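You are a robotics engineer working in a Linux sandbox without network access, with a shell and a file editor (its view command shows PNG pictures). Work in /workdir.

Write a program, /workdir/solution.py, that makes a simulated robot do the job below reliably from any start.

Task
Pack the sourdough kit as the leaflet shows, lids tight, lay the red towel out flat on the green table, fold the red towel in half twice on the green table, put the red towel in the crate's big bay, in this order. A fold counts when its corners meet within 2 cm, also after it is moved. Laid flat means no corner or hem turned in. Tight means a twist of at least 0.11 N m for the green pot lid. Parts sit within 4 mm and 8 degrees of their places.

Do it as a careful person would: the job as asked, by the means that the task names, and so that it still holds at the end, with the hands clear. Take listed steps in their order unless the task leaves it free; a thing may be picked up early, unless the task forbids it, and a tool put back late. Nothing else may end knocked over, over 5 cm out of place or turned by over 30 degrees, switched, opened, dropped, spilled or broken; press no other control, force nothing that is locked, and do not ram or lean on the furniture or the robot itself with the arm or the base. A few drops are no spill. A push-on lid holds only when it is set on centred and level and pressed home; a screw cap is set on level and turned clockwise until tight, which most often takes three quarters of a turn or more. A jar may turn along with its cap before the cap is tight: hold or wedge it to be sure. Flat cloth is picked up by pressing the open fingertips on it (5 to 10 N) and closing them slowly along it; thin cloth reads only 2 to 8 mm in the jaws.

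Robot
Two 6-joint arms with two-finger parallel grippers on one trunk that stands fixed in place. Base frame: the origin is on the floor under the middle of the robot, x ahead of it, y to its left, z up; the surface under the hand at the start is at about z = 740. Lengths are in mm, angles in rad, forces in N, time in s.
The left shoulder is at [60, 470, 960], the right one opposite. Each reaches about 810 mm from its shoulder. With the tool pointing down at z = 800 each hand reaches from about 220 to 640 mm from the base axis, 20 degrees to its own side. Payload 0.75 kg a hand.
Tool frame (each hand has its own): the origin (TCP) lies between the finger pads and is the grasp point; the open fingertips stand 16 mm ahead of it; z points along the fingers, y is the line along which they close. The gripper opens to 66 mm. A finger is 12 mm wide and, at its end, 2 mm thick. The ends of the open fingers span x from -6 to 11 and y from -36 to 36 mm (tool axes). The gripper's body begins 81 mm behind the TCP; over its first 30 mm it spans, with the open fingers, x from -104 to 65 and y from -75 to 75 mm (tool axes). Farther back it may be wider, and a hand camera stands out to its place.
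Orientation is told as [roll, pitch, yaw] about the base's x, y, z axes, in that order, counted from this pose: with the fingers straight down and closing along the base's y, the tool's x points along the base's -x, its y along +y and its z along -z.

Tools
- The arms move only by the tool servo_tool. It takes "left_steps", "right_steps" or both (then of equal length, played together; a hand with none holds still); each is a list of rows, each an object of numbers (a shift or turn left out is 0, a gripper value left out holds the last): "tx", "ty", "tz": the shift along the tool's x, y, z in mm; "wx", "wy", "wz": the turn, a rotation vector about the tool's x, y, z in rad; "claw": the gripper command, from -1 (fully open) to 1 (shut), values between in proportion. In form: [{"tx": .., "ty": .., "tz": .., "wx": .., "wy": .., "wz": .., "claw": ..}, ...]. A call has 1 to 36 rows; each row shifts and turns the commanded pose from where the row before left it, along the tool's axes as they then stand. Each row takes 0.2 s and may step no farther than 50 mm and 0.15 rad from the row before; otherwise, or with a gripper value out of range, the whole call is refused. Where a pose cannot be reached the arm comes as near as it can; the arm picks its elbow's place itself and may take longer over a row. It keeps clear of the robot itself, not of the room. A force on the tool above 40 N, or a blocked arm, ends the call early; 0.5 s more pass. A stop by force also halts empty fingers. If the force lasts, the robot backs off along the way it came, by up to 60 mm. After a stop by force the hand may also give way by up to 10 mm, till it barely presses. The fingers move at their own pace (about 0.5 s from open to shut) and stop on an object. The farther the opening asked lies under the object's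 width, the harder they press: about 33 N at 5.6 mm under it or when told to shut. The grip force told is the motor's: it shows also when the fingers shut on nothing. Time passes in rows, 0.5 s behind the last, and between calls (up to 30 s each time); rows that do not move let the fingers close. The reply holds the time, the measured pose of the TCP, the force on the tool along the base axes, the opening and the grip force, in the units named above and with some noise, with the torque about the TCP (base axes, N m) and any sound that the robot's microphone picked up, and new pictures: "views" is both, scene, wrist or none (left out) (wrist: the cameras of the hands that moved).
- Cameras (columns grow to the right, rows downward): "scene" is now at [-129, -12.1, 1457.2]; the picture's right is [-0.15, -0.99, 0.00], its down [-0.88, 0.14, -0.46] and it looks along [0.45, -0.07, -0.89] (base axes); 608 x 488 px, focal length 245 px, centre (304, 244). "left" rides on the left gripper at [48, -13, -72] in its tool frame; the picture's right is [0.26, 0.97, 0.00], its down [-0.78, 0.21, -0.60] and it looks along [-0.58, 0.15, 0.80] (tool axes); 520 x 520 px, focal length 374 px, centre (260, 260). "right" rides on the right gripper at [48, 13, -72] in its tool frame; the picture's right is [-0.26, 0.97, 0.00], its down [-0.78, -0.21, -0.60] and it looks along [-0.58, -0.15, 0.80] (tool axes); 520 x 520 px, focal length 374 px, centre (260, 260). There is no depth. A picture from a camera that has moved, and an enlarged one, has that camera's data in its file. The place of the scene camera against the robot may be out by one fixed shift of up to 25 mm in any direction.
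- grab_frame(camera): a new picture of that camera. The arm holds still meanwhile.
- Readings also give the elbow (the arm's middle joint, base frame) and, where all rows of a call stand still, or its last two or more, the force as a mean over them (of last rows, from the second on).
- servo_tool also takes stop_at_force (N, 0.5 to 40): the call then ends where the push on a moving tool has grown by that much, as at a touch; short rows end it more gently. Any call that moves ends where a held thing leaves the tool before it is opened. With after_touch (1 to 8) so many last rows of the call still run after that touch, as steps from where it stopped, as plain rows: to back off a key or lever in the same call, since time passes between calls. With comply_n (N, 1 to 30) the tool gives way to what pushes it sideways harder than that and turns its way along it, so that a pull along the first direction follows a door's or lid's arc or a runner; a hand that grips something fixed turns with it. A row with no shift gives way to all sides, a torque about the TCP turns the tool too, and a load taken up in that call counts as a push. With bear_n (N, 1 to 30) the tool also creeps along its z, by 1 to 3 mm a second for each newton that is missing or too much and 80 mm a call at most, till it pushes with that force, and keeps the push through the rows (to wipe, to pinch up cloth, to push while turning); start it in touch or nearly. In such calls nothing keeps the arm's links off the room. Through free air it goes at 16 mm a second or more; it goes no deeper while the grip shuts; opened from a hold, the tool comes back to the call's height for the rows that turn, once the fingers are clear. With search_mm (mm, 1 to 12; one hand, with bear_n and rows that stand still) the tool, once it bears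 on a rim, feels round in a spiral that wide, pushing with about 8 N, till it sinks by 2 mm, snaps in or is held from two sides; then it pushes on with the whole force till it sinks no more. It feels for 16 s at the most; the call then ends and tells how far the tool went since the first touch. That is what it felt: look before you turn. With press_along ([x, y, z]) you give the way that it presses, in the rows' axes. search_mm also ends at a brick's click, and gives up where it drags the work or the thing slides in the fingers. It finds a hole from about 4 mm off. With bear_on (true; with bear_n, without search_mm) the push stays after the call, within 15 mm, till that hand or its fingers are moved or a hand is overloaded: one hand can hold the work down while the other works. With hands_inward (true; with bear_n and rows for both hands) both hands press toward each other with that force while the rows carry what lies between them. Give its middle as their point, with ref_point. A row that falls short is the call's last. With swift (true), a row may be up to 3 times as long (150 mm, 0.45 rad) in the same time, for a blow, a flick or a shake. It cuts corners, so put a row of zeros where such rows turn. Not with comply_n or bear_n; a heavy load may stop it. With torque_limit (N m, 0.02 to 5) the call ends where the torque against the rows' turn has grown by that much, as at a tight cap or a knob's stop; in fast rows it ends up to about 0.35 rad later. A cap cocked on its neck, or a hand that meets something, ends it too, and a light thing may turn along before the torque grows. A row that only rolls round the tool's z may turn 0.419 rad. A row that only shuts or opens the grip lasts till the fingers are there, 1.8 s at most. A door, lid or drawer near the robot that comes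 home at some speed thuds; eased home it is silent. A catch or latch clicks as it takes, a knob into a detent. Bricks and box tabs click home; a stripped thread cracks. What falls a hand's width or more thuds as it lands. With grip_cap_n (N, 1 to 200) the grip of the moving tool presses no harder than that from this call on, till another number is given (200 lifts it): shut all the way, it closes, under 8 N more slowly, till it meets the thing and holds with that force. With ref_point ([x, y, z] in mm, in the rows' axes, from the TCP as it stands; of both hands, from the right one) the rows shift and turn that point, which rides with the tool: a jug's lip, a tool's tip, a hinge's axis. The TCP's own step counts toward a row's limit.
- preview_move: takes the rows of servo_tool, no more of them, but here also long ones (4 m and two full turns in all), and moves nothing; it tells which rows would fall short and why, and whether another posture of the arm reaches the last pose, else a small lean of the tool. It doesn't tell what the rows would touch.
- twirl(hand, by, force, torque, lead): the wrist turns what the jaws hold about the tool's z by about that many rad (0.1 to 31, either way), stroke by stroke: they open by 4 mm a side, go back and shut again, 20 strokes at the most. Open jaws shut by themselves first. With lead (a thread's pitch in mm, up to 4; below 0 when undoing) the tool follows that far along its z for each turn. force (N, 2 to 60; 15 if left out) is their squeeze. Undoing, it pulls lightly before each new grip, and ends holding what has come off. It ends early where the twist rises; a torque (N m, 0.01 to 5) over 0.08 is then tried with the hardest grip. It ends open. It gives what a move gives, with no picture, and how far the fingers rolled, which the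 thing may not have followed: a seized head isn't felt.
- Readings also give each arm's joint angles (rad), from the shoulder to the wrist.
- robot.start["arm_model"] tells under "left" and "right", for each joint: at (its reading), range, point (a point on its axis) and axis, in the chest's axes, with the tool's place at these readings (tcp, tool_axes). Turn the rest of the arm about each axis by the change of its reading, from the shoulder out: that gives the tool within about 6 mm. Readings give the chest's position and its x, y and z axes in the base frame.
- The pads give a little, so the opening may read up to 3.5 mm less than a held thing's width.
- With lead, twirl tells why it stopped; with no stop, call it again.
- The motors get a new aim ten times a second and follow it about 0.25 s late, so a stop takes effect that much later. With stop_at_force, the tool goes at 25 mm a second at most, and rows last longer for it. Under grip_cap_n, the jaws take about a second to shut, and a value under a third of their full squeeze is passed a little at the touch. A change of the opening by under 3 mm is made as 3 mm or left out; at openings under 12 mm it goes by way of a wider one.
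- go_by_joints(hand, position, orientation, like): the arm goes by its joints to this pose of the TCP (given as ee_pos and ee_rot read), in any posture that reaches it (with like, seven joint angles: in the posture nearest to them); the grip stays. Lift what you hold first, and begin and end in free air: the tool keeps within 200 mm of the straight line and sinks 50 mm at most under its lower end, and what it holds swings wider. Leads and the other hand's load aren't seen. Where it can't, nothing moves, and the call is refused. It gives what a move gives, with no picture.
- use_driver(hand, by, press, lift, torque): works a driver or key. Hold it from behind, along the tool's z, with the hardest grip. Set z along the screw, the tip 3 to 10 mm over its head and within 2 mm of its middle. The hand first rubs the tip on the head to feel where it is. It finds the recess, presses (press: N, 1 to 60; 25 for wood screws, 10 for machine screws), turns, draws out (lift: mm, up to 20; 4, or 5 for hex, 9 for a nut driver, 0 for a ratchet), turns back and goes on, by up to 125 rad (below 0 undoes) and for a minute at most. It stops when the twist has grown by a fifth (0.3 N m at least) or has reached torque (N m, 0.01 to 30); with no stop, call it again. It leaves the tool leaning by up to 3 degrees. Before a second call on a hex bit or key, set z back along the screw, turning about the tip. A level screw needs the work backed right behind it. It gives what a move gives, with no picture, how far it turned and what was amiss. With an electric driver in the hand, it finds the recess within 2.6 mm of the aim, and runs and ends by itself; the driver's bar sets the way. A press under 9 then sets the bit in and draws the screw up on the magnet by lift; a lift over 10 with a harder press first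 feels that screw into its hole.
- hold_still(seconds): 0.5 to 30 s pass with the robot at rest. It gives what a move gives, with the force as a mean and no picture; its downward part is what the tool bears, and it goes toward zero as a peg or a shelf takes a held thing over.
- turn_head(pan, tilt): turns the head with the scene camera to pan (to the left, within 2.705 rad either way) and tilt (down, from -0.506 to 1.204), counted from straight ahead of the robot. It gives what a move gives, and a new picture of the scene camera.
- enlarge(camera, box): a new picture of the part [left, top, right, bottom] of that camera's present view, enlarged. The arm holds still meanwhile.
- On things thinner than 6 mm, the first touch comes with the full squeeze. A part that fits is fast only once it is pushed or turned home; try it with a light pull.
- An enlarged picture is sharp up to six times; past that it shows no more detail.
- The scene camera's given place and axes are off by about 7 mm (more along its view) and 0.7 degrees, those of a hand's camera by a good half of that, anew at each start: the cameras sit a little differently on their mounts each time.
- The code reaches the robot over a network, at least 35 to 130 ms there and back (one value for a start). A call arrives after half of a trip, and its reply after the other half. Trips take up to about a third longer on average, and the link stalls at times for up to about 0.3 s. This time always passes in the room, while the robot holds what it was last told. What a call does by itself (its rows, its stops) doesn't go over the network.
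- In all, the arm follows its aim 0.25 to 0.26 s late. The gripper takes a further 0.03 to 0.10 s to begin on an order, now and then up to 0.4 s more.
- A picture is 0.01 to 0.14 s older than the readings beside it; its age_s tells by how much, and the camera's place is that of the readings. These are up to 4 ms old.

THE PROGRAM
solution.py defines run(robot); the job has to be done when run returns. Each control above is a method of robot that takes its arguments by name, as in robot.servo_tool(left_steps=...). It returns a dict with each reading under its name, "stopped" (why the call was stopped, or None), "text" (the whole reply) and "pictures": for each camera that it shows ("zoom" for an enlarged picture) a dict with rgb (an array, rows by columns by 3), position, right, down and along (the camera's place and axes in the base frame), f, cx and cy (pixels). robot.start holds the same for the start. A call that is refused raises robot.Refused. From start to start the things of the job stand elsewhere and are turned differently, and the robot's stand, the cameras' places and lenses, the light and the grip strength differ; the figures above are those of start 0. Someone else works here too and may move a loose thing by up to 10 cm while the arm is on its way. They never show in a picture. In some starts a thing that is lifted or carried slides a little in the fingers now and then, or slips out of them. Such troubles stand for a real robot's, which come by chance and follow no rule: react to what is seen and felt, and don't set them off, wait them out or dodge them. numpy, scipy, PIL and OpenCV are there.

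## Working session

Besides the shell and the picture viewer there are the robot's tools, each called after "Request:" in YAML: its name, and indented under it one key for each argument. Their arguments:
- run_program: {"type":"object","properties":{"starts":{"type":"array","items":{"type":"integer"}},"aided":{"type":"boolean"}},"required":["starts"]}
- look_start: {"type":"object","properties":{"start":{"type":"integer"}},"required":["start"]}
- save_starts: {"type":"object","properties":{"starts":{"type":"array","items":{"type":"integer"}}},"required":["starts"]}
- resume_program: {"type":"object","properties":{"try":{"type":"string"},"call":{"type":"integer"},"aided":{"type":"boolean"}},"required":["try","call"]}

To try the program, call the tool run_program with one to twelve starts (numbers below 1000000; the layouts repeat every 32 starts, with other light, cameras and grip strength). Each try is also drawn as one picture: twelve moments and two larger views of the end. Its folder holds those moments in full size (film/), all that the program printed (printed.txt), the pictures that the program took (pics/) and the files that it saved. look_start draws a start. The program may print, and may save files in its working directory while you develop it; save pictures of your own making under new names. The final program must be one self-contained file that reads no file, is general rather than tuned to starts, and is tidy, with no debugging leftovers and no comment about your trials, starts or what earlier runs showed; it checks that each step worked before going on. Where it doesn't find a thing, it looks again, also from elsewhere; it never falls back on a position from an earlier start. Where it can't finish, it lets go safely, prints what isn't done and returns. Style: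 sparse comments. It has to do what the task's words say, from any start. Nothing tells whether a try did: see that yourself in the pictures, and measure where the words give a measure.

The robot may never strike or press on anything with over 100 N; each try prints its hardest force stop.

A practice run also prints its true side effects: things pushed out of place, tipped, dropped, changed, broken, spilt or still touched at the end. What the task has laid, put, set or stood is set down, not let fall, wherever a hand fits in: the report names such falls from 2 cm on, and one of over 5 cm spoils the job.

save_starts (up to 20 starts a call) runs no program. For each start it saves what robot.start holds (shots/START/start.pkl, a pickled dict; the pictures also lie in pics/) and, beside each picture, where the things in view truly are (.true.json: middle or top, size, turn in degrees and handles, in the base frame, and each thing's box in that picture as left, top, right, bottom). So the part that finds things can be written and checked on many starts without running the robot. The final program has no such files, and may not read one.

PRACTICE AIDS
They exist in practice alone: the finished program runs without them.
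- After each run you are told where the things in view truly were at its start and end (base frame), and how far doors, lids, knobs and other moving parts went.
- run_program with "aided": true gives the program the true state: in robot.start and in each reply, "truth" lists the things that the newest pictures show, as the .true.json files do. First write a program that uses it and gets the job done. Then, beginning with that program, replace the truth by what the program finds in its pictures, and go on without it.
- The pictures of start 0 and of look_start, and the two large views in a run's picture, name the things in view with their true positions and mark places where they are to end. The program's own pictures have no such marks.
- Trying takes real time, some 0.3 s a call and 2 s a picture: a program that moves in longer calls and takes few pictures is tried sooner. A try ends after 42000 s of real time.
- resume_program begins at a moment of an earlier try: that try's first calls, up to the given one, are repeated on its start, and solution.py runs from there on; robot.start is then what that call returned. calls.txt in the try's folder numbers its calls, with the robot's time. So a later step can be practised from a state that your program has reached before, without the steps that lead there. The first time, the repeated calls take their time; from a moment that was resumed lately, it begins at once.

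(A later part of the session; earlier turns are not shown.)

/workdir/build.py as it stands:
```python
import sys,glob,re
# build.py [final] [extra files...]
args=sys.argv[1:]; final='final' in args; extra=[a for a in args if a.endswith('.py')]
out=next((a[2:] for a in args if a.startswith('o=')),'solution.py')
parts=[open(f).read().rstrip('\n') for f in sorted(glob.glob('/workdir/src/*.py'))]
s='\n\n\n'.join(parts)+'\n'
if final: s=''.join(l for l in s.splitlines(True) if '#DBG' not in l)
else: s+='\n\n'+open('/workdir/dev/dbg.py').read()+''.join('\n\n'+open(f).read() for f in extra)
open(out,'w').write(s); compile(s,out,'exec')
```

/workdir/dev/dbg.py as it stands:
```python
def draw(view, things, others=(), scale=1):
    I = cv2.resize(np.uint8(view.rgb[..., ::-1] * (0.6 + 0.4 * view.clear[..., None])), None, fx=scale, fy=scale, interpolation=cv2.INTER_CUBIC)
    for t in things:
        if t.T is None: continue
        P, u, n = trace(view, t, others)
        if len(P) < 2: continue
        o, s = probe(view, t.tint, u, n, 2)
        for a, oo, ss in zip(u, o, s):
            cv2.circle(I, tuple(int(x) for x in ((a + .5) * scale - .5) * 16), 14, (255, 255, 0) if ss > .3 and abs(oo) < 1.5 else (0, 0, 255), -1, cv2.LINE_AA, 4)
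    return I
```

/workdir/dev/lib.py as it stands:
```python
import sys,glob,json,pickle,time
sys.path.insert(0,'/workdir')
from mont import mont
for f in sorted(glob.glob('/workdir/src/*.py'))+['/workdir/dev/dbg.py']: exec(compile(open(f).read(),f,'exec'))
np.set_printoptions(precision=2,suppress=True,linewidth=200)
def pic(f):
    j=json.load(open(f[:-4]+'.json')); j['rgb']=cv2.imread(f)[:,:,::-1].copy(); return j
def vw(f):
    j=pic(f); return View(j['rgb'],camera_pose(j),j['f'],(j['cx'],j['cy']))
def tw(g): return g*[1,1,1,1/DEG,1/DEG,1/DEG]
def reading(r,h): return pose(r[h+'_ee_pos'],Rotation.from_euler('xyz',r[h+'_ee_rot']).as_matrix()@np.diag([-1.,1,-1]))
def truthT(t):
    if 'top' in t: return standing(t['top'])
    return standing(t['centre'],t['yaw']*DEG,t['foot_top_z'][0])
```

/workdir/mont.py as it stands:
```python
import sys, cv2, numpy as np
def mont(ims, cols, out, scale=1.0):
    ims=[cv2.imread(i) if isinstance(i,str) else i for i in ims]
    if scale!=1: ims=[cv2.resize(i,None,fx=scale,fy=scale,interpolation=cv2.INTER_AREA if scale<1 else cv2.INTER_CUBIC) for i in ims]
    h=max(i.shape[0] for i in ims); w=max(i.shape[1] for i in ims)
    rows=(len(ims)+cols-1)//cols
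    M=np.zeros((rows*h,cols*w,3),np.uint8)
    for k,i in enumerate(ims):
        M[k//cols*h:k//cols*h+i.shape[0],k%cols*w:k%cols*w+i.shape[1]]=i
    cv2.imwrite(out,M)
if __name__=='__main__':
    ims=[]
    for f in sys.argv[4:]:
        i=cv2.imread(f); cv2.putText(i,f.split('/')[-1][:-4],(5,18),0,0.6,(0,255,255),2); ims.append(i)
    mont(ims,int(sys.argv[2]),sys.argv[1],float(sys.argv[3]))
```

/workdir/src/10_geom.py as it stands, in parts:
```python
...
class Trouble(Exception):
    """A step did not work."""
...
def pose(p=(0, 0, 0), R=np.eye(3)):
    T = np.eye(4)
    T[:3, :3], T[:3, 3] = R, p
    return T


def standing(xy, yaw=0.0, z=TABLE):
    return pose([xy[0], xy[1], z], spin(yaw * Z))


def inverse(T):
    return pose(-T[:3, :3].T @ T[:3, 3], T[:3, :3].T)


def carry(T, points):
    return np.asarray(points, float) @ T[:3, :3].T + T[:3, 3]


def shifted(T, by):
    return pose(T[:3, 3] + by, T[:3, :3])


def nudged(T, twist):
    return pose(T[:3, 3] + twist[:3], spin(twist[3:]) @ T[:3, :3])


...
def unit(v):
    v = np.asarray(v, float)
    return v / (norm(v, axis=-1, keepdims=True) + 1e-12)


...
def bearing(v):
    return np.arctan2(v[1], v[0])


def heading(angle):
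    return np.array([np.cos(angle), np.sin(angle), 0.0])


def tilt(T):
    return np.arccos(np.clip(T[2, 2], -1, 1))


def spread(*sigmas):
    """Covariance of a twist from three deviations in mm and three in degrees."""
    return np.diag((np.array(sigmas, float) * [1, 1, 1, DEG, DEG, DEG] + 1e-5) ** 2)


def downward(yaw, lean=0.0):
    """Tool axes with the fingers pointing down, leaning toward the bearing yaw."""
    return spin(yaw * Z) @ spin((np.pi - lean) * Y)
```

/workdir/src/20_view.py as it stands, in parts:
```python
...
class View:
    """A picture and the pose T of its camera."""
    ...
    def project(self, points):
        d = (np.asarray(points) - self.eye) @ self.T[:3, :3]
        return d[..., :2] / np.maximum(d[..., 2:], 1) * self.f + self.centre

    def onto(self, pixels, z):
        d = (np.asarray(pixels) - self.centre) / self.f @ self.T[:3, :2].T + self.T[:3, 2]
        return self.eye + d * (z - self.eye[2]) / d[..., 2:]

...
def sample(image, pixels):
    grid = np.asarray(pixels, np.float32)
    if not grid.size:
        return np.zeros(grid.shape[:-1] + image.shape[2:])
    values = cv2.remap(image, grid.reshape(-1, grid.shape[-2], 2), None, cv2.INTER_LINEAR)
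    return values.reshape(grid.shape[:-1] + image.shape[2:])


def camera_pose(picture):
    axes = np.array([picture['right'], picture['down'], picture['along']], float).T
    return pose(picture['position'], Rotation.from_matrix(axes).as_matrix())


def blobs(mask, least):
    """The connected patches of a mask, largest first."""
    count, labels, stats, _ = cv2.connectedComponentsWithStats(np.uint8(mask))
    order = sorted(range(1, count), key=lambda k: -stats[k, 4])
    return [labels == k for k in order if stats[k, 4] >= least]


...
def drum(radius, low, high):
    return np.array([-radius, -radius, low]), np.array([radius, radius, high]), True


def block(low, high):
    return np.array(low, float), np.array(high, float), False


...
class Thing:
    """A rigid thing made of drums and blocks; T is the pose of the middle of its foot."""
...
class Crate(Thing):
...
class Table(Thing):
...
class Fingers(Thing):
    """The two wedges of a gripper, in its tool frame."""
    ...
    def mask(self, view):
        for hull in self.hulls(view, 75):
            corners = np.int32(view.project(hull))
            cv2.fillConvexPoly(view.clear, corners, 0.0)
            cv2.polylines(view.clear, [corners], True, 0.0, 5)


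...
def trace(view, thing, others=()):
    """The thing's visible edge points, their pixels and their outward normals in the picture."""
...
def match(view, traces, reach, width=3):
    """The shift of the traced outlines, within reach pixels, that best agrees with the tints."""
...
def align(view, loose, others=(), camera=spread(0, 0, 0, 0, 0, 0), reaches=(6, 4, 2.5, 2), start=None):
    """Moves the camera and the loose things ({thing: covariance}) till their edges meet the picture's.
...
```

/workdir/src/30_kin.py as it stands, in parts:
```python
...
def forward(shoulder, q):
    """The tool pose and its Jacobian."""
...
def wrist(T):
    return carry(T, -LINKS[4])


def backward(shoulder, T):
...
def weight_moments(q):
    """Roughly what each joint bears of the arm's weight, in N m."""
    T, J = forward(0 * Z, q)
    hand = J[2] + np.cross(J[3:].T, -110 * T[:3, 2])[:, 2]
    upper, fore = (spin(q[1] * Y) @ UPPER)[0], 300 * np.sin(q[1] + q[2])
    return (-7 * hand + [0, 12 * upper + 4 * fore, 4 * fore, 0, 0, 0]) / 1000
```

```bash
cd /workdir && cat > src/40_rig.py <<'E'
# ---------------------------------------------------------------- the robot

OPEN = 66.0
TIP = np.array([3.4, 0, 15.7])
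FIXED = spread(0, 0, 0, 0, 0, 0)
ROW_KEYS = ('tx', 'ty', 'tz', 'wx', 'wy', 'wz')


class Arm:
    """One arm. Poses are true ones: the errors of its readings are learnt from its camera."""

    def __init__(self, rig, side):
        self.rig, self.side = rig, side
        self.shoulder = np.array(rig.reply['arm_model'][side]['point'][1]) + np.round(rig.reply['chest position'])
        self.sign = np.sign(self.shoulder[1])
        self.errors = np.zeros(18)  # joint zeros, twist of the base, twist of the tool
        self.doubt = np.diag(np.r_[(DEG * np.array([1, .3, .4, 2.5, 2, 2.5])) ** 2,
                                   np.diag(spread(15, 15, 2, .15, .15, .1)), np.diag(spread(.8, .7, .5, .25, .3, .1))])
        self.mount = inverse(self.reading) @ camera_pose(rig.reply['pictures'][side])
        self.mount_doubt = None
        self.slack = np.zeros(6)
        self.command = pose(self.compensated(self.angles)[:3, 3], downward(0))
        self.bias = np.zeros(6)
        self.opening = OPEN
        self.load, self.hold = None, None

    @property
    def reading(self):
        R = Rotation.from_euler('xyz', self.rig.reply[self.side + '_ee_rot']).as_matrix()
        return pose(self.rig.reply[self.side + '_ee_pos'], R @ downward(0))

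    @property
    def angles(self):
        return backward(self.shoulder, self.reading)

    @property
    def width(self):
        return self.rig.reply[self.side + '_grip_width']

    @property
    def tool(self):
        return self.true(self.angles, self.errors)

    def frames(self, errors):
        return nudged(pose(self.shoulder), errors[6:12]), nudged(pose(), errors[12:])

    def true(self, q, errors):
        base, tool = self.frames(errors)
        return base @ forward(0 * Z, q + errors[:6])[0] @ tool

    def joints(self, T):
        base, tool = self.frames(self.errors)
        return backward(0 * Z, inverse(base) @ T @ inverse(tool)) - self.errors[:6]

    def reaches(self, T, spare=0.0):
        w = wrist(T) - self.shoulder - self.errors[6:9]
        if norm(w) > REACH - spare or norm(w[:2]) < 175 + spare:
            return False
        q = self.joints(T)
        return 0.3 < q[4] < 2.1 and abs(q[5]) < 2.85

    def radial(self, point):
        return bearing(point[:2] - self.shoulder[:2])

    def compensated(self, q):
        """The command under which the joints come to rest at q, given their sag and friction."""
        load = weight_moments(q)
        friction = np.array([4.0, 3.6 + 1.15 * abs(load[1]), 7.0, 2.2, 1.8, 5.0])
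        return forward(self.shoulder, q + (friction * self.slack - 2.9 * load) / 1000)[0]

    def path(self, goal, speed=210.0, start=None):
        start = self.tool if start is None else start
        qa, qb = self.joints(start), self.joints(goal)
        a, b = start[:3, 3], goal[:3, 3]
        halfway = self.true((qa + qb) / 2, self.errors)
        turn = norm(gap(start, halfway)[3:]) + norm(gap(halfway, goal)[3:])
        count = int(np.ceil(max(norm(b - a) / (0.2 * speed), turn / 0.11, np.abs(qb - qa).max() / 0.2, 1e-3)))
        strides = np.ones(count) if count < 2 else np.r_[0.5, np.ones(count - 1), 0.6, 0.2]
        return [pose(a + s * (b - a), self.true(qa + s * (qb - qa), self.errors)[:3, :3])
                for s in np.cumsum(strides) / strides.sum()]

    def rows(self, path):
        rows, last = [], self.angles
        for T in path:
            q = self.joints(T)
            self.slack = np.clip(self.slack + (q - last) / 0.0012, -1, 1)
            step = gap(pose(), inverse(self.command) @ nudged(self.compensated(q), self.bias))
            step /= max(1, norm(step[:3]) / 49.5, norm(step[3:]) / 0.149)
            self.command = self.command @ nudged(pose(), step)
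            rows.append(dict(zip(ROW_KEYS, map(float, step))))
            last = q
        return rows

    def resync(self):
        self.command, self.bias = self.reading, np.zeros(6)

    def go(self, *goals, speed=210.0, **options):
        path = []
        for goal in goals:
            path += self.path(goal, speed, path[-1] if path else None)
        return self.rig.follow({self: path}, **options)

    def settle(self, goal, point=TIP, within=0.6, tries=6):
        for _ in range(tries):
            self.go(goal, speed=100, rest=1)
            miss = carry(self.tool, point) - carry(goal, point)
            log('   settle', miss, tw(gap(goal, self.tool))[3:], 1000 * (self.angles - self.joints(goal)))  #DBG
            if norm(miss * (1, 1, 0.6)) < within and norm(gap(goal, self.tool)[3:]) < 1.2 * DEG:
                break

    def grip(self, opening, steps=1, **options):
        claws = 1 - 2 * np.linspace(self.width, opening, steps + 1)[1:] / OPEN
        self.opening = opening
        return self.act([{'claw': float(np.clip(claw, -1, 1))} for claw in claws], **options)

    def act(self, rows, **options):
        reply = self.rig.call('servo_tool', **{self.side + '_steps': rows}, **options)
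        if 'bear_n' in options or reply['stopped']:
            self.resync()
        return reply

    def picture(self):
        """What the hand's camera sees, placed in the tool frame, with the fingers masked out."""
        shot = self.rig.call('grab_frame', camera=self.side)['pictures'][self.side]
        view = View(shot['rgb'], self.mount, shot['f'], (shot['cx'], shot['cy']))
        fingers = Fingers(self.width)
        if self.mount_doubt is None:
            view.T = view.T @ pose([*match(view, [('grey', trace(view, fingers))], 45)[1] * -95 / view.f, 0])
            found, _ = align(view, {fingers: FIXED}, (), spread(5, 4, 5, .3, .3, .3), (14, 10, 6, 4, 2), self.mount)
            if found[fingers] > 0.45:
                self.mount, self.mount_doubt = view.T, spread(1, 1, 1, .3, .3, .3)
        elif self.load is None and self.width > 55:
            self.mount_doubt = align(view, {fingers: FIXED}, (), self.mount_doubt, (3, 2))[1]
            self.mount = view.T
        view.T = self.mount
        fingers.mask(view)
        return view

    def camera_model(self):
        """The camera's pose, and how it changes with the errors."""
        q = self.angles
        T = self.true(q, self.errors) @ self.mount
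        return T, np.array([gap(T, self.true(q, self.errors + 1e-5 * e) @ self.mount) for e in np.eye(18)]).T * 1e5


class Rig:
    """The robot: both arms and the scene camera."""

    def __init__(self, robot):
        self.robot, self.reply = robot, robot.start
        self.left, self.right = Arm(self, 'left'), Arm(self, 'right')
        self.arms = self.left, self.right
        self.head = None

    def call(self, name, **arguments):
        reply = getattr(self.robot, name)(**arguments)
        record(name, arguments, reply)  #DBG
        if 'left_ee_pos' in reply:
            self.reply = reply
        return reply

    def follow(self, paths, rest=0, touching=False, **options):
        """Plays the paths together; tells whether they ran to their end."""
        count = max(map(len, paths.values())) + rest
        rows = {arm: arm.rows(path + path[-1:] * (count - len(path))) for arm, path in paths.items()}
        for first in range(0, count, 36):
            reply = self.call('servo_tool', **{arm.side + '_steps': rows[arm][first:first + 36] for arm in paths},
                              **options)
            if reply['stopped'] or any('out of reach' in key for key in reply):
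                for arm in paths:
                    arm.resync()
                return False
        if not touching:
            for arm in paths:
                arm.bias = gap(arm.compensated(arm.angles), arm.command)
        return True

    def go(self, goals, speed=210.0, **options):
        return self.follow({arm: arm.path(goal, speed) for arm, goal in goals.items()}, **options)

    def park(self, arms=None):
        paths = {}
        for arm in arms or self.arms:
            goal = pose([290, arm.sign * 620, 1000], downward(0))
            if norm(gap(arm.tool, goal)[:3]) > 40:
                raised = shifted(arm.tool, max(900 - arm.tool[2, 3], 0) * Z)
                paths[arm] = arm.path(raised) + arm.path(goal, start=raised)
        if paths:
            self.follow(paths)

    def face(self, pan, tilt):
        self.call('turn_head', pan=pan, tilt=tilt)
        self.call('hold_still', seconds=0.5)
        shot = self.call('grab_frame', camera='scene')['pictures']['scene']
        self.head = View(shot['rgb'], camera_pose(shot), shot['f'], (shot['cx'], shot['cy']))

    def overview(self, points, f):
        """An enlarged scene picture of focal length f, tiled so as to cover the points."""
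        size = self.head.size
        pixels = np.clip(self.head.project(points), 0, size)
        tile = size * self.head.f / f
        counts = np.minimum(np.ceil(np.ptp(pixels, axis=0) / tile - 0.02), size // tile).astype(int)
        corner = np.clip((pixels.min(0) + pixels.max(0) - counts * tile) / 2, 0, size - counts * tile)
        shots = [[self.call('enlarge', camera='scene', box=np.r_[corner + tile * (i, j), corner + tile * (i + 1, j + 1)]
                            .tolist())['pictures']['zoom'] for i in range(counts[0])] for j in range(counts[1])]
        first = shots[0][0]
        return View(np.vstack([np.hstack([shot['rgb'] for shot in row]) for row in shots]),
                    self.head.T, first['f'], (first['cx'], first['cy']))
E
cat > src/50_scene.py <<'E'
# ---------------------------------------------------------------- what is on the table

POTS = (('green', 52, 62), ('yellow', 47, 56), ('purple', 42, 50), ('blue', 37, 44))
CELL = 4.0
GRID = np.stack(np.meshgrid(np.arange(140, 1080, CELL), np.arange(-920, 800, CELL), TABLE, indexing='ij'), -1)[:, :, 0]
STILL = spread(.4, .4, 0, 0, 0, .1)
LOOSE = spread(12, 12, 0, 0, 0, 8)


def disk(radius):
    return cv2.getStructuringElement(cv2.MORPH_ELLIPSE, (2 * radius + 1,) * 2)


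def morph(mask, operation, radius):
    return cv2.morphologyEx(np.uint8(mask), operation, disk(radius)) > 0


class Scene:
    """The things on the table, as last seen."""

    def __init__(self, rig):
        self.rig = rig
        self.table, self.crate = Table(), Crate()
        self.pots, self.lids = [], []
        for (tint, width, height), (x, y, _) in zip(POTS, Crate.HOLES):
            r = width / 2
            self.pots.append(Thing(tint + ' pot', tint, [drum(r - .15, .8, height - 13.6), drum(r - 2.6, 20, height - .5)],
                                   [((0, 0, height), r - 4.4)], pose([x, y, Crate.FLOOR])))
            self.lids.append(Thing(tint + ' lid', tint, [drum(r + .85, 0, 14.5)],
                                   seat=pose([x, y, Crate.FLOOR + height - 12])))
        self.brush = Thing('brush', 'wood', [drum(18.3, .4, 22), drum(19, 22, 31.5), drum(12.5, 42, 53.5)],
                           seat=pose([*Crate.HOLES[4][:2], Crate.FLOOR]))
        self.scraper = Thing('scraper', 'white', [block((-40, -2, 0), (40, 2, 60))],
                             seat=pose(Crate.SLOT + Crate.FLOOR * Z))
        self.rest = Thing('scraper rest', 'wood', [block((-40, -20, 0), (40, 20, 6)), block((-36, -7, 6), (36, 7, 18))])
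        self.parts = [self.scraper, self.brush] + self.pots + self.lids
        self.packed = []
        self.clutter = np.zeros((0, 4))

    @property
    def known(self):
        return [thing for thing in [self.crate, self.rest] + self.parts if thing.T is not None]

    def on_table(self, points, margin=0.0):
        return (np.abs(carry(inverse(self.table.T), points)[..., :2]) < self.table.solids[0][1][:2] - margin).all(-1)

    def overview(self):
        low, high, _ = self.table.solids[0]
        corners = [[x, y, z] for x, z in ((low[0] - 15, 0), (high[0], 45)) for y in (low[1] - 20, high[1] + 20)]
        return self.rig.overview(carry(self.table.T, corners), 1080)

    def find_table(self):
        """Finds the table and the crate, and from their edges the scene camera's true pose."""
        self.rig.face(0.0, 0.85)
        head = self.rig.head
        patches = blobs(morph(sample(head.tint('table'), head.project(GRID)) > 0.5, cv2.MORPH_OPEN, 3), 10000)
        if not patches:
            raise Trouble('the green table is not in view')
        low, high = np.percentile(GRID[patches[0]], (0.5, 99.5), axis=0)
        self.table.T = standing([high[0] - 345, (low[1] + high[1]) / 2])
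        view = self.overview()
        doubt, free = spread(1, 1, 20, 1.5, 1.5, 1.5), spread(80, 80, 0, 0, 0, 0)
        align(view, {self.table: free}, (), doubt, (40, 30, 20, 10, 6, 3), head.T)
        self.find_crate(view)
        align(view, {self.table: free, self.crate: LOOSE}, [self.crate], doubt, (4, 2, 2), head.T)
        head.T = view.T
        return view

    def best_place(self, view, thing, guesses, reach=24):
        """Tries the guessed poses and leaves the thing at the best; returns how well it fits there."""
        options = []
        others = self.known
        for thing.T in guesses:
            score, shift = match(view, [(thing.tint, trace(view, thing, others))], reach)
            middle = thing.middle
            options.append((score, shifted(thing.T, view.onto(view.project(middle) + shift, middle[2]) - middle)))
        fits = []
        for score, thing.T in sorted(options, key=lambda option: -option[0])[:3]:
            found = align(view, {thing: LOOSE}, others)[0][thing]
            fits.append(((score + found) / 2, thing.T))
        score, thing.T = max(fits, key=lambda fit: fit[0], default=(0, None))
        return score

    def find_crate(self, view):
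        warm = (np.abs(view.chroma - np.float32([.28, -.42])) < (.21, .32)).all(2).astype(np.float32)
        plan = (sample(warm, view.project(GRID + 18 * Z)) > 0.5) & self.on_table(GRID)
        guesses = []
        for patch in blobs(morph(ndimage.binary_fill_holes(plan), cv2.MORPH_OPEN, 4), 2000)[:1]:
            centre, (a, b), angle = cv2.minAreaRect(np.float32(GRID[patch][:, :2]))
            guesses = [standing(centre, (angle + 90 * (a > b) + half + more) * DEG)
                       for half in (0, 180) for more in (-4, -2, 0, 2, 4)]
        if self.crate.T is not None:
            guesses.append(self.crate.T)
        if self.best_place(view, self.crate, guesses) < 0.35:
            raise Trouble('the crate is not in view')
        self.follow_crate()

    def follow_crate(self):
        for part in self.packed:
            part.T = self.crate.T @ part.seat

    def find_part(self, view, part):
        marked = morph(view.tint(part.tint) > 0.5, cv2.MORPH_OPEN, 1)
        stats, centres = cv2.connectedComponentsWithStats(np.uint8(marked))[2:]
        z = TABLE + 6 * (part is self.scraper)
        spots = view.onto(centres[(stats[:, 4] > 120) & (stats[:, 4] < 15000)], z + part.height / 2)
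        yaws = np.arange(0, 180, 15) * DEG if part is self.scraper else (0,)
        part.T = None
        score = self.best_place(view, part, [standing(spot, yaw, z) for spot in spots[self.on_table(spots)] for yaw in yaws])
        log('  find', part.name, round(score, 2))  #DBG
        if score < 0.35:
            part.T = None

    def find_clutter(self, view):
        """Columns (x, y, radius, top) that stand for the towel and the leaflet."""
        inside = self.on_table(GRID, 12)
        red = (sample(view.tint('red'), view.project(GRID + 12 * Z)) > 0.5) & inside
        columns = [np.zeros((0, 4))]
        for patch in blobs(morph(red, cv2.MORPH_CLOSE, 4), 300):
            depth = ndimage.distance_transform_edt(patch)[::2, ::2] * CELL
            points = GRID[::2, ::2][depth > 0]
            columns.append(np.c_[points[:, :2], np.full(len(points), 6), TABLE + np.minimum(15 + 2 * depth[depth > 0], 70)])
        white = (sample(view.tint('white'), view.project(GRID)) > 0.5) & inside
        for patch in blobs(morph(morph(white, cv2.MORPH_CLOSE, 1), cv2.MORPH_OPEN, 2), 1200):
            hull = cv2.convexHull(np.int32(np.argwhere(patch)[:, ::-1]))
            filled = cv2.fillConvexPoly(np.zeros(patch.shape, np.uint8), hull, 1)
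            across = np.flatnonzero(filled.any(0))[::4]
            foot = GRID[filled.argmax(0)[across], across]
            for back in range(10, 120, 12):
                columns.append(np.c_[foot[:, :2] + (back, 0), np.tile((9, TABLE + 2.8 * back), (len(foot), 1))])
        self.clutter = np.vstack(columns)

    def survey(self):
        """Looks at the whole table with the arms out of the way."""
        self.rig.park()
        if self.table.T is None:
            view = self.find_table()
        else:
            view = self.overview()
            self.find_crate(view)
        wanted = [part for part in self.pots + [self.scraper, self.brush] + self.lids
                  if part not in self.packed and all(arm.load is not part for arm in self.rig.arms)]
        for part in wanted:
            part.T = None
        for part in wanted:
            self.find_part(view, part)
            if part is self.scraper and part.T is not None:
                self.rest.T = shifted(part.T, -6 * Z)
        align(view, {thing: LOOSE for thing in self.known if thing in wanted + [self.rest]}, self.known)
        self.find_clutter(view)
        show('survey', view, self.known + [self.table], self.known)  #DBG
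        return view

    def sight(self, arm, target=None):
        """Looks through the hand's camera: places what it holds and the target, and learns the arm's errors.

        Returns the share of each thing's outline that was seen."""
        view = arm.picture()
        held = self.check_hold(arm, view) if arm.load else 0
        expected, slopes = arm.camera_model()
        doubt = slopes @ arm.doubt @ slopes.T + spread(.3, .3, .3, .08, .08, .08)
        others = self.known
        marks = [thing for thing in others if all(a.load is not thing for a in self.rig.arms)]
        view.T, reaches = expected, (6, 4, 2.5, 2)
        if np.trace(doubt[3:, 3:]) > (0.8 * DEG) ** 2 or np.trace(doubt[:3, :3]) > 4 ** 2:
            aim(view, marks, others, 88, range(-9, 10, 3))
            aim(view, marks, others, 16, range(-2, 3))
            reaches = (20, 14, 10, 8) + reaches
        elif target is not None:
            self.best_place(view, target, [target.T], 30)
        loose = {thing: LOOSE if thing is target else spread(1.5, 1.5, 1, 1, 1, .1) if thing in self.packed else STILL
                 for thing in marks}
        found, left = align(view, {**loose, self.table: spread(.4, .4, .3, 0, 0, .03)}, others, doubt, reaches, expected)
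        change = gap(expected, view.T)
        if max(found.values()) > 0.6 and change @ np.linalg.solve(doubt, change) < 40:
            gain = arm.doubt @ slopes.T @ np.linalg.inv(doubt)
            arm.errors += gain @ change
            arm.doubt -= gain @ (doubt - left) @ gain.T
            arm.doubt[6:9, 6:9] += 0.02 * np.eye(3)
        log('  sight', arm.side, tw(change), 'chi %.1f' % (change @ np.linalg.solve(doubt, change)), 'held %.2f' % held, {t.name: round(float(f), 1) for t, f in found.items() if f > 0 or t is target})  #DBG
        if arm.load:
            arm.load.T, found[arm.load] = arm.tool @ arm.hold, held
        if target is not None:
            seen = arm.tool @ arm.mount @ inverse(view.T) @ target.T
            target.T = shifted(target.T, (seen[:3, 3] - target.foot) * (1, 1, 0))
        show(arm.side, view, others + [self.table], others)  #DBG
        self.follow_crate()
        return found

    def check_hold(self, arm, view):
        part = arm.load
        part.T = arm.hold
        found = align(view, {part: spread(4, 1.5, 4, 2, 6, 1)}, reaches=(14, 9, 6, 4, 2.5))[0][part]
        log('  hold', part.name, tw(gap(arm.hold, part.T)))  #DBG
        if found > 0.35:
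            arm.hold = part.T
        part.T = arm.tool @ arm.hold
        return found

    def calibrate(self):
        """Shows each hand's camera the things on its side from several poses."""
        parts = np.mean([part.foot for part in self.parts if part.T is not None], 0)
        marks = {self.rig.left: parts, self.rig.right: carry(self.crate.T, -80 * Y)}
        for turn, lean, back, z in ((0, 0, 150, 1010), (-60, 0, 120, 930), (0, 28, 190, 920), (60, 0, 120, 930)):
            goals = {}
            for arm, mark in marks.items():
                yaw = arm.radial(mark) + turn * DEG
                spot = (mark - back * heading(yaw) - arm.shoulder)[:2]
                spot = arm.shoulder[:2] + unit(spot) * np.clip(norm(spot), 240 + 3 * lean, 430)
                goals[arm] = pose([*spot, z], downward(bearing(mark[:2] - spot + 40 * heading(yaw)[:2]), lean * DEG))
            self.rig.go(goals, rest=2)
            for arm in marks:
                self.sight(arm)
E
cat >> dev/dbg.py <<'E'


import sys as _sys, pickle as _pickle, time as _time, os as _os
np.set_printoptions(precision=1, suppress=True, linewidth=220)
DBG = {'n': 0, 'truth': {}, 't': 0, 'out': None, 'log': None, 'offline': False, 't0': _time.time()}
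TRUE_NAMES = {'crate': 'sourdough kit crate', 'green pot': 'starter pot', 'yellow pot': 'flour pot', 'purple pot': 'seed pot', 'blue pot': 'salt pot', 'brush': 'round flour brush',
              'scraper': 'small bowl scraper', 'green lid': 'green pot lid', 'yellow lid': 'yellow pot lid', 'purple lid': 'purple pot lid', 'blue lid': 'blue pot lid'}
def tw(g): return g * [1, 1, 1, 1 / DEG, 1 / DEG, 1 / DEG]
def log(*a):
    if DBG['offline']: return print(*a)
    if DBG['out'] is None: DBG['out'] = open('out.txt', 'w', buffering=1)
    print(f"{DBG['n']} {DBG['t']:.0f}s", *a, file=DBG['out'])
def record(name, k, r):
    DBG['n'] += 1; DBG['t'] = r.get('time_s', DBG['t'])
    for t in r.get('truth') or []: DBG['truth'][t['name']] = t
    if DBG['offline']: return
    if DBG['log'] is None: DBG['log'] = open('log.pkl', 'wb')
    _pickle.dump((name, k, {a: b for a, b in r.items() if a != 'pictures'}, _time.time() - DBG['t0']), DBG['log']); DBG['log'].flush()
    odd = {a: b for a, b in r.items() if not a.startswith(('left_', 'right_', 'chest', 'head')) and 'joints allow' not in a and a not in ('pictures', 'text', 'truth', 'time_s') and b is not None}
    if odd: log('  !', name, odd)
def show(tag, view, things=(), others=()):
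    if not DBG['offline']: cv2.imwrite(f"d{DBG['n']:04d}_{tag}.jpg", draw(view, things, others))
def truth(thing):
    t = DBG['truth'].get(TRUE_NAMES.get(thing.name, thing.name))
    if t and thing.T is not None:
        log('  TRUE', thing.name, t['centre'], 'tilt', t['tilt'], 'yaw', t['yaw'], 'est-true', thing.middle - t['centre'] - DBG.get('gauge', 0), 'tilt %.1f' % (tilt(thing.T) / DEG), 'yaw %.1f' % (bearing(thing.T[:3, 0]) / DEG), {k: v for k, v in t.items() if k not in ('name', 'centre', 'size', 'yaw', 'tilt', 'foot_top_z')})
def gauge(scene):
    t = DBG['truth'].get('green table')
    if t: DBG['gauge'] = scene.table.foot - t['top']; log('gauge', DBG['gauge'])
E
echo "DBG['offline']=True" >> dev/lib.py
cat > dev/x1.py <<'E'
def run(robot):
    rig = Rig(robot); s = Scene(rig)
    s.survey(); gauge(s)
    for t in s.known: truth(t)
    s.calibrate()
    for a in rig.arms: log(a.side, a.errors[:6] / DEG, tw(a.errors[6:12]), tw(a.errors[12:]))
    a = rig.right
    for p in (s.pots[1], s.brush):
        P = carry(s.crate.T, p.seat[:3, 3] + 70 * Z)
        for lean in (0, 20, 40):
            T = pose(P, downward(a.radial(P), lean * DEG))
            if a.reaches(T): break
        a.go(shifted(T, 60 * Z)); a.settle(T, within=0.2); s.sight(a, s.crate); truth(s.crate)
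        a.settle(shifted(T, [1, -1, -8]), within=0.2)
E
python3 build.py dev/x1.py
```

```text
(no output)
```

Request:
run_program:
  starts: [2,3,6,12]
  aided: true

```text
start 2: the program ran to its end; ended at 57 s after 50 calls; force stops 0; side effects: none; picture: runs/008_start2/film.png
truly, at the start (base frame, mm): sourdough kit crate middle [601.0, -340.0, 758.0], turned -119.0 degrees; starter pot middle [514.0, 232.0, 771.0], turned 154.0 degrees; flour pot middle [348.0, 358.0, 768.0], turned -118.0 degrees; seed pot middle [606.0, 85.0, 765.0], turned -117.0 degrees; salt pot middle [610.0, 405.0, 762.0], turned -74.0 degrees; round flour brush middle [424.0, 236.0, 768.0], turned 0.0 degrees; small bowl scraper middle [533.0, 440.0, 776.0], turned -112.0 degrees; green pot lid middle [604.0, 278.0, 747.0], turned 161.0 degrees; yellow pot lid middle [488.0, 95.0, 747.0], turned -158.0 degrees; purple pot lid middle [507.0, 334.0, 747.0], turned -180.0 degrees; blue pot lid middle [320.0, 178.0, 747.0], turned -120.0 degrees; red towel middle [410.0, -37.0, 758.0], its own corners [[470.0, 22.0, 741.0], [540.0, -83.0, 752.0], [350.0, -58.0, 741.0], [351.0, 77.0, 741.0]], 29% lying open; green table top [600.0, -20.0, 740.0], turned -90.0 degrees; crate's big bay top [656.0, -370.0, 745.0], turned -119.0 degrees; scraper rest middle [533.0, 440.0, 749.0], turned -112.0 degrees
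truly, at the end (base frame, mm): sourdough kit crate middle [601.0, -340.0, 758.0], turned -119.0 degrees; starter pot middle [514.0, 232.0, 771.0], turned 154.0 degrees; flour pot middle [348.0, 358.0, 768.0], turned -118.0 degrees; seed pot middle [606.0, 85.0, 765.0], turned -117.0 degrees; salt pot middle [610.0, 405.0, 762.0], turned -74.0 degrees; round flour brush middle [424.0, 236.0, 768.0], turned 0.0 degrees; small bowl scraper middle [533.0, 440.0, 776.0], turned -112.0 degrees; green pot lid middle [604.0, 278.0, 747.0], turned 161.0 degrees; yellow pot lid middle [488.0, 95.0, 747.0], turned -158.0 degrees; purple pot lid middle [507.0, 334.0, 747.0], turned -180.0 degrees; blue pot lid middle [320.0, 178.0, 747.0], turned -120.0 degrees; red towel middle [410.0, -37.0, 758.0], its own corners [[470.0, 22.0, 741.0], [540.0, -83.0, 752.0], [350.0, -58.0, 741.0], [351.0, 77.0, 741.0]], 29% lying open; green table top [600.0, -20.0, 740.0], turned -90.0 degrees; crate's big bay top [656.0, -370.0, 745.0], turned -119.0 degrees; scraper rest middle [533.0, 440.0, 749.0], turned -112.0 degrees; sourdough kit leaflet middle [779.0, 267.0, 873.0], turned -91.0 degrees

start 3: the program ran to its end; ended at 57 s after 50 calls; force stops 0; side effects: none; picture: runs/008_start3/film.png
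truly, at the start (base frame, mm): sourdough kit crate middle [553.0, -454.0, 758.0], turned -15.0 degrees; starter pot middle [492.0, 58.0, 771.0], turned -172.0 degrees; flour pot middle [417.0, 151.0, 768.0], turned -70.0 degrees; seed pot middle [634.0, 300.0, 765.0], turned -140.0 degrees; salt pot middle [343.0, 327.0, 762.0], turned -47.0 degrees; round flour brush middle [576.0, 410.0, 768.0], turned -9.0 degrees; small bowl scraper middle [324.0, 230.0, 776.0], turned -57.0 degrees; green pot lid middle [390.0, 41.0, 747.0], turned -91.0 degrees; yellow pot lid middle [670.0, -132.0, 747.0], turned 71.0 degrees; purple pot lid middle [652.0, 188.0, 747.0], turned -23.0 degrees; blue pot lid middle [312.0, 136.0, 747.0], turned 120.0 degrees; red towel middle [430.0, -118.0, 759.0], its own corners [[481.0, -69.0, 741.0], [550.0, -166.0, 741.0], [351.0, -127.0, 741.0], [335.0, -5.0, 751.0]], 27% lying open; green table top [600.0, -120.0, 740.0], turned -90.0 degrees; crate's big bay top [569.0, -394.0, 745.0], turned -15.0 degrees; scraper rest middle [324.0, 230.0, 749.0], turned -57.0 degrees
truly, at the end (base frame, mm): sourdough kit crate middle [553.0, -454.0, 758.0], turned -15.0 degrees; starter pot middle [492.0, 58.0, 771.0], turned -172.0 degrees; flour pot middle [417.0, 151.0, 768.0], turned -70.0 degrees; seed pot middle [634.0, 300.0, 765.0], turned -140.0 degrees; salt pot middle [343.0, 327.0, 762.0], turned -47.0 degrees; round flour brush middle [576.0, 410.0, 768.0], turned -9.0 degrees; small bowl scraper middle [324.0, 230.0, 776.0], turned -57.0 degrees; green pot lid middle [390.0, 41.0, 747.0], turned -91.0 degrees; yellow pot lid middle [670.0, -132.0, 747.0], turned 71.0 degrees; purple pot lid middle [652.0, 188.0, 747.0], turned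 -23.0 degrees; blue pot lid middle [312.0, 136.0, 747.0], turned 120.0 degrees; red towel middle [430.0, -118.0, 759.0], its own corners [[481.0, -69.0, 741.0], [550.0, -166.0, 741.0], [351.0, -127.0, 741.0], [335.0, -5.0, 751.0]], 27% lying open; green table top [600.0, -120.0, 740.0], turned -90.0 degrees; crate's big bay top [569.0, -394.0, 745.0], turned -15.0 degrees; scraper rest middle [324.0, 230.0, 749.0], turned -57.0 degrees

start 6: the program ran to its end; ended at 58 s after 50 calls; force stops 0; side effects: none; picture: runs/008_start6/film.png
truly, at the start (base frame, mm): sourdough kit crate middle [605.0, -438.0, 758.0], turned -94.0 degrees; starter pot middle [589.0, 24.0, 771.0], turned 26.0 degrees; flour pot middle [647.0, 241.0, 768.0], turned 140.0 degrees; seed pot middle [354.0, 149.0, 765.0], turned -134.0 degrees; salt pot middle [629.0, -165.0, 762.0], turned 86.0 degrees; round flour brush middle [582.0, 107.0, 768.0], turned -3.0 degrees; small bowl scraper middle [394.0, 300.0, 776.0], turned -69.0 degrees; green pot lid middle [635.0, 358.0, 747.0], turned 20.0 degrees; yellow pot lid middle [507.0, 366.0, 747.0], turned 88.0 degrees; purple pot lid middle [353.0, 400.0, 747.0], turned 120.0 degrees; blue pot lid middle [487.0, 67.0, 747.0], turned 38.0 degrees; red towel middle [413.0, -109.0, 756.0], its own corners [[455.0, -69.0, 741.0], [544.0, -143.0, 752.0], [350.0, -121.0, 741.0], [319.0, -6.0, 741.0]], 28% lying open; green table top [600.0, -120.0, 740.0], turned -90.0 degrees; crate's big bay top [667.0, -442.0, 745.0], turned -94.0 degrees
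truly, at the end (base frame, mm): sourdough kit crate middle [605.0, -438.0, 758.0], turned -94.0 degrees; starter pot middle [589.0, 24.0, 771.0], turned 26.0 degrees; flour pot middle [647.0, 241.0, 768.0], turned 140.0 degrees; seed pot middle [354.0, 149.0, 765.0], turned -134.0 degrees; salt pot middle [629.0, -165.0, 762.0], turned 86.0 degrees; round flour brush middle [582.0, 107.0, 768.0], turned -3.0 degrees; small bowl scraper middle [394.0, 300.0, 776.0], turned -69.0 degrees; green pot lid middle [635.0, 358.0, 747.0], turned 20.0 degrees; yellow pot lid middle [507.0, 366.0, 747.0], turned 88.0 degrees; purple pot lid middle [353.0, 400.0, 747.0], turned 120.0 degrees; blue pot lid middle [487.0, 67.0, 747.0], turned 38.0 degrees; red towel middle [413.0, -109.0, 756.0], its own corners [[455.0, -69.0, 741.0], [544.0, -143.0, 752.0], [350.0, -121.0, 741.0], [319.0, -6.0, 741.0]], 28% lying open; green table top [600.0, -120.0, 740.0], turned -90.0 degrees; scraper rest middle [394.0, 300.0, 749.0], turned -69.0 degrees

start 12: the program ran to its end; ended at 52 s after 46 calls; force stops 0; side effects: none; picture: runs/008_start12/film.png
truly, at the start (base frame, mm): sourdough kit crate middle [555.0, -440.0, 758.0], turned -128.0 degrees; starter pot middle [574.0, 159.0, 771.0], turned 53.0 degrees; flour pot middle [304.0, 194.0, 768.0], turned 16.0 degrees; seed pot middle [608.0, -154.0, 765.0], turned 57.0 degrees; salt pot middle [319.0, 86.0, 762.0], turned -25.0 degrees; round flour brush middle [492.0, -13.0, 768.0], turned 56.0 degrees; small bowl scraper middle [551.0, 275.0, 776.0], turned -101.0 degrees; green pot lid middle [657.0, 264.0, 747.0], turned 146.0 degrees; yellow pot lid middle [604.0, 394.0, 747.0], turned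 -170.0 degrees; purple pot lid middle [405.0, 38.0, 747.0], turned -60.0 degrees; blue pot lid middle [492.0, 187.0, 747.0], turned 136.0 degrees; red towel middle [430.0, -118.0, 759.0], its own corners [[481.0, -69.0, 741.0], [550.0, -166.0, 741.0], [351.0, -127.0, 741.0], [335.0, -5.0, 751.0]], 27% lying open; green table top [600.0, -120.0, 740.0], turned -90.0 degrees; crate's big bay top [604.0, -478.0, 745.0], turned -128.0 degrees; scraper rest middle [551.0, 275.0, 749.0], turned -101.0 degrees
truly, at the end (base frame, mm): sourdough kit crate middle [555.0, -440.0, 758.0], turned -128.0 degrees; starter pot middle [574.0, 159.0, 771.0], turned 53.0 degrees; flour pot middle [304.0, 194.0, 768.0], turned 16.0 degrees; seed pot middle [608.0, -154.0, 765.0], turned 57.0 degrees; salt pot middle [319.0, 86.0, 762.0], turned -25.0 degrees; round flour brush middle [492.0, -13.0, 768.0], turned 56.0 degrees; small bowl scraper middle [551.0, 275.0, 776.0], turned -101.0 degrees; green pot lid middle [657.0, 264.0, 747.0], turned 146.0 degrees; yellow pot lid middle [604.0, 394.0, 747.0], turned -170.0 degrees; purple pot lid middle [405.0, 38.0, 747.0], turned -60.0 degrees; blue pot lid middle [492.0, 187.0, 747.0], turned 136.0 degrees; red towel middle [430.0, -118.0, 759.0], its own corners [[481.0, -69.0, 741.0], [550.0, -166.0, 741.0], [351.0, -127.0, 741.0], [335.0, -5.0, 751.0]], 27% lying open; green table top [600.0, -120.0, 740.0], turned -90.0 degrees; crate's big bay top [604.0, -478.0, 745.0], turned -128.0 degrees; scraper rest middle [551.0, 275.0, 749.0], turned -101.0 degrees
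```

```bash
cd /workdir && ls . src dev runs && wc -l src/*.py dev/*.py
```

```text
.:
build.py
camerr.py
dev
lay.py
mont.py
pics
runs
shots
solution.py
src
start0
v

dev:
an1.py
base0.py
cal_1.pkl
cal_11.pkl
col0.py
crate0.py
crate1.py
dbg.py
err0.pkl
err5.pkl
fin0.py
geo0.py
kin0.py
lib.py
t1.py
t2.py
t3.py
t4.py
t5.py
t6.py
t7.py
t8.py
t9.py
vis0.py
x1.py

runs:
003_start15
004_start0
005_start0
005_start14
005_start5
006_start1
006_start11
006_start15
006_start23
006_start24
006_start3
006_start5
006_start8
007_start14
007_start17
008_start12
008_start2
008_start3
008_start6

src:
10_geom.py
20_view.py
30_kin.py
40_rig.py
50_scene.py
   81 src/10_geom.py
  341 src/20_view.py
   40 src/30_kin.py
  208 src/40_rig.py
  213 src/50_scene.py
   29 dev/an1.py
   40 dev/base0.py
   15 dev/col0.py
   11 dev/crate0.py
   68 dev/crate1.py
   39 dev/dbg.py
   17 dev/fin0.py
   17 dev/geo0.py
   32 dev/kin0.py
   15 dev/lib.py
   21 dev/t1.py
   40 dev/t2.py
   28 dev/t3.py
   35 dev/t4.py
   10 dev/t5.py
   20 dev/t6.py
   13 dev/t7.py
    9 dev/t8.py
   18 dev/t9.py
   21 dev/vis0.py
   14 dev/x1.py
 1395 total
```

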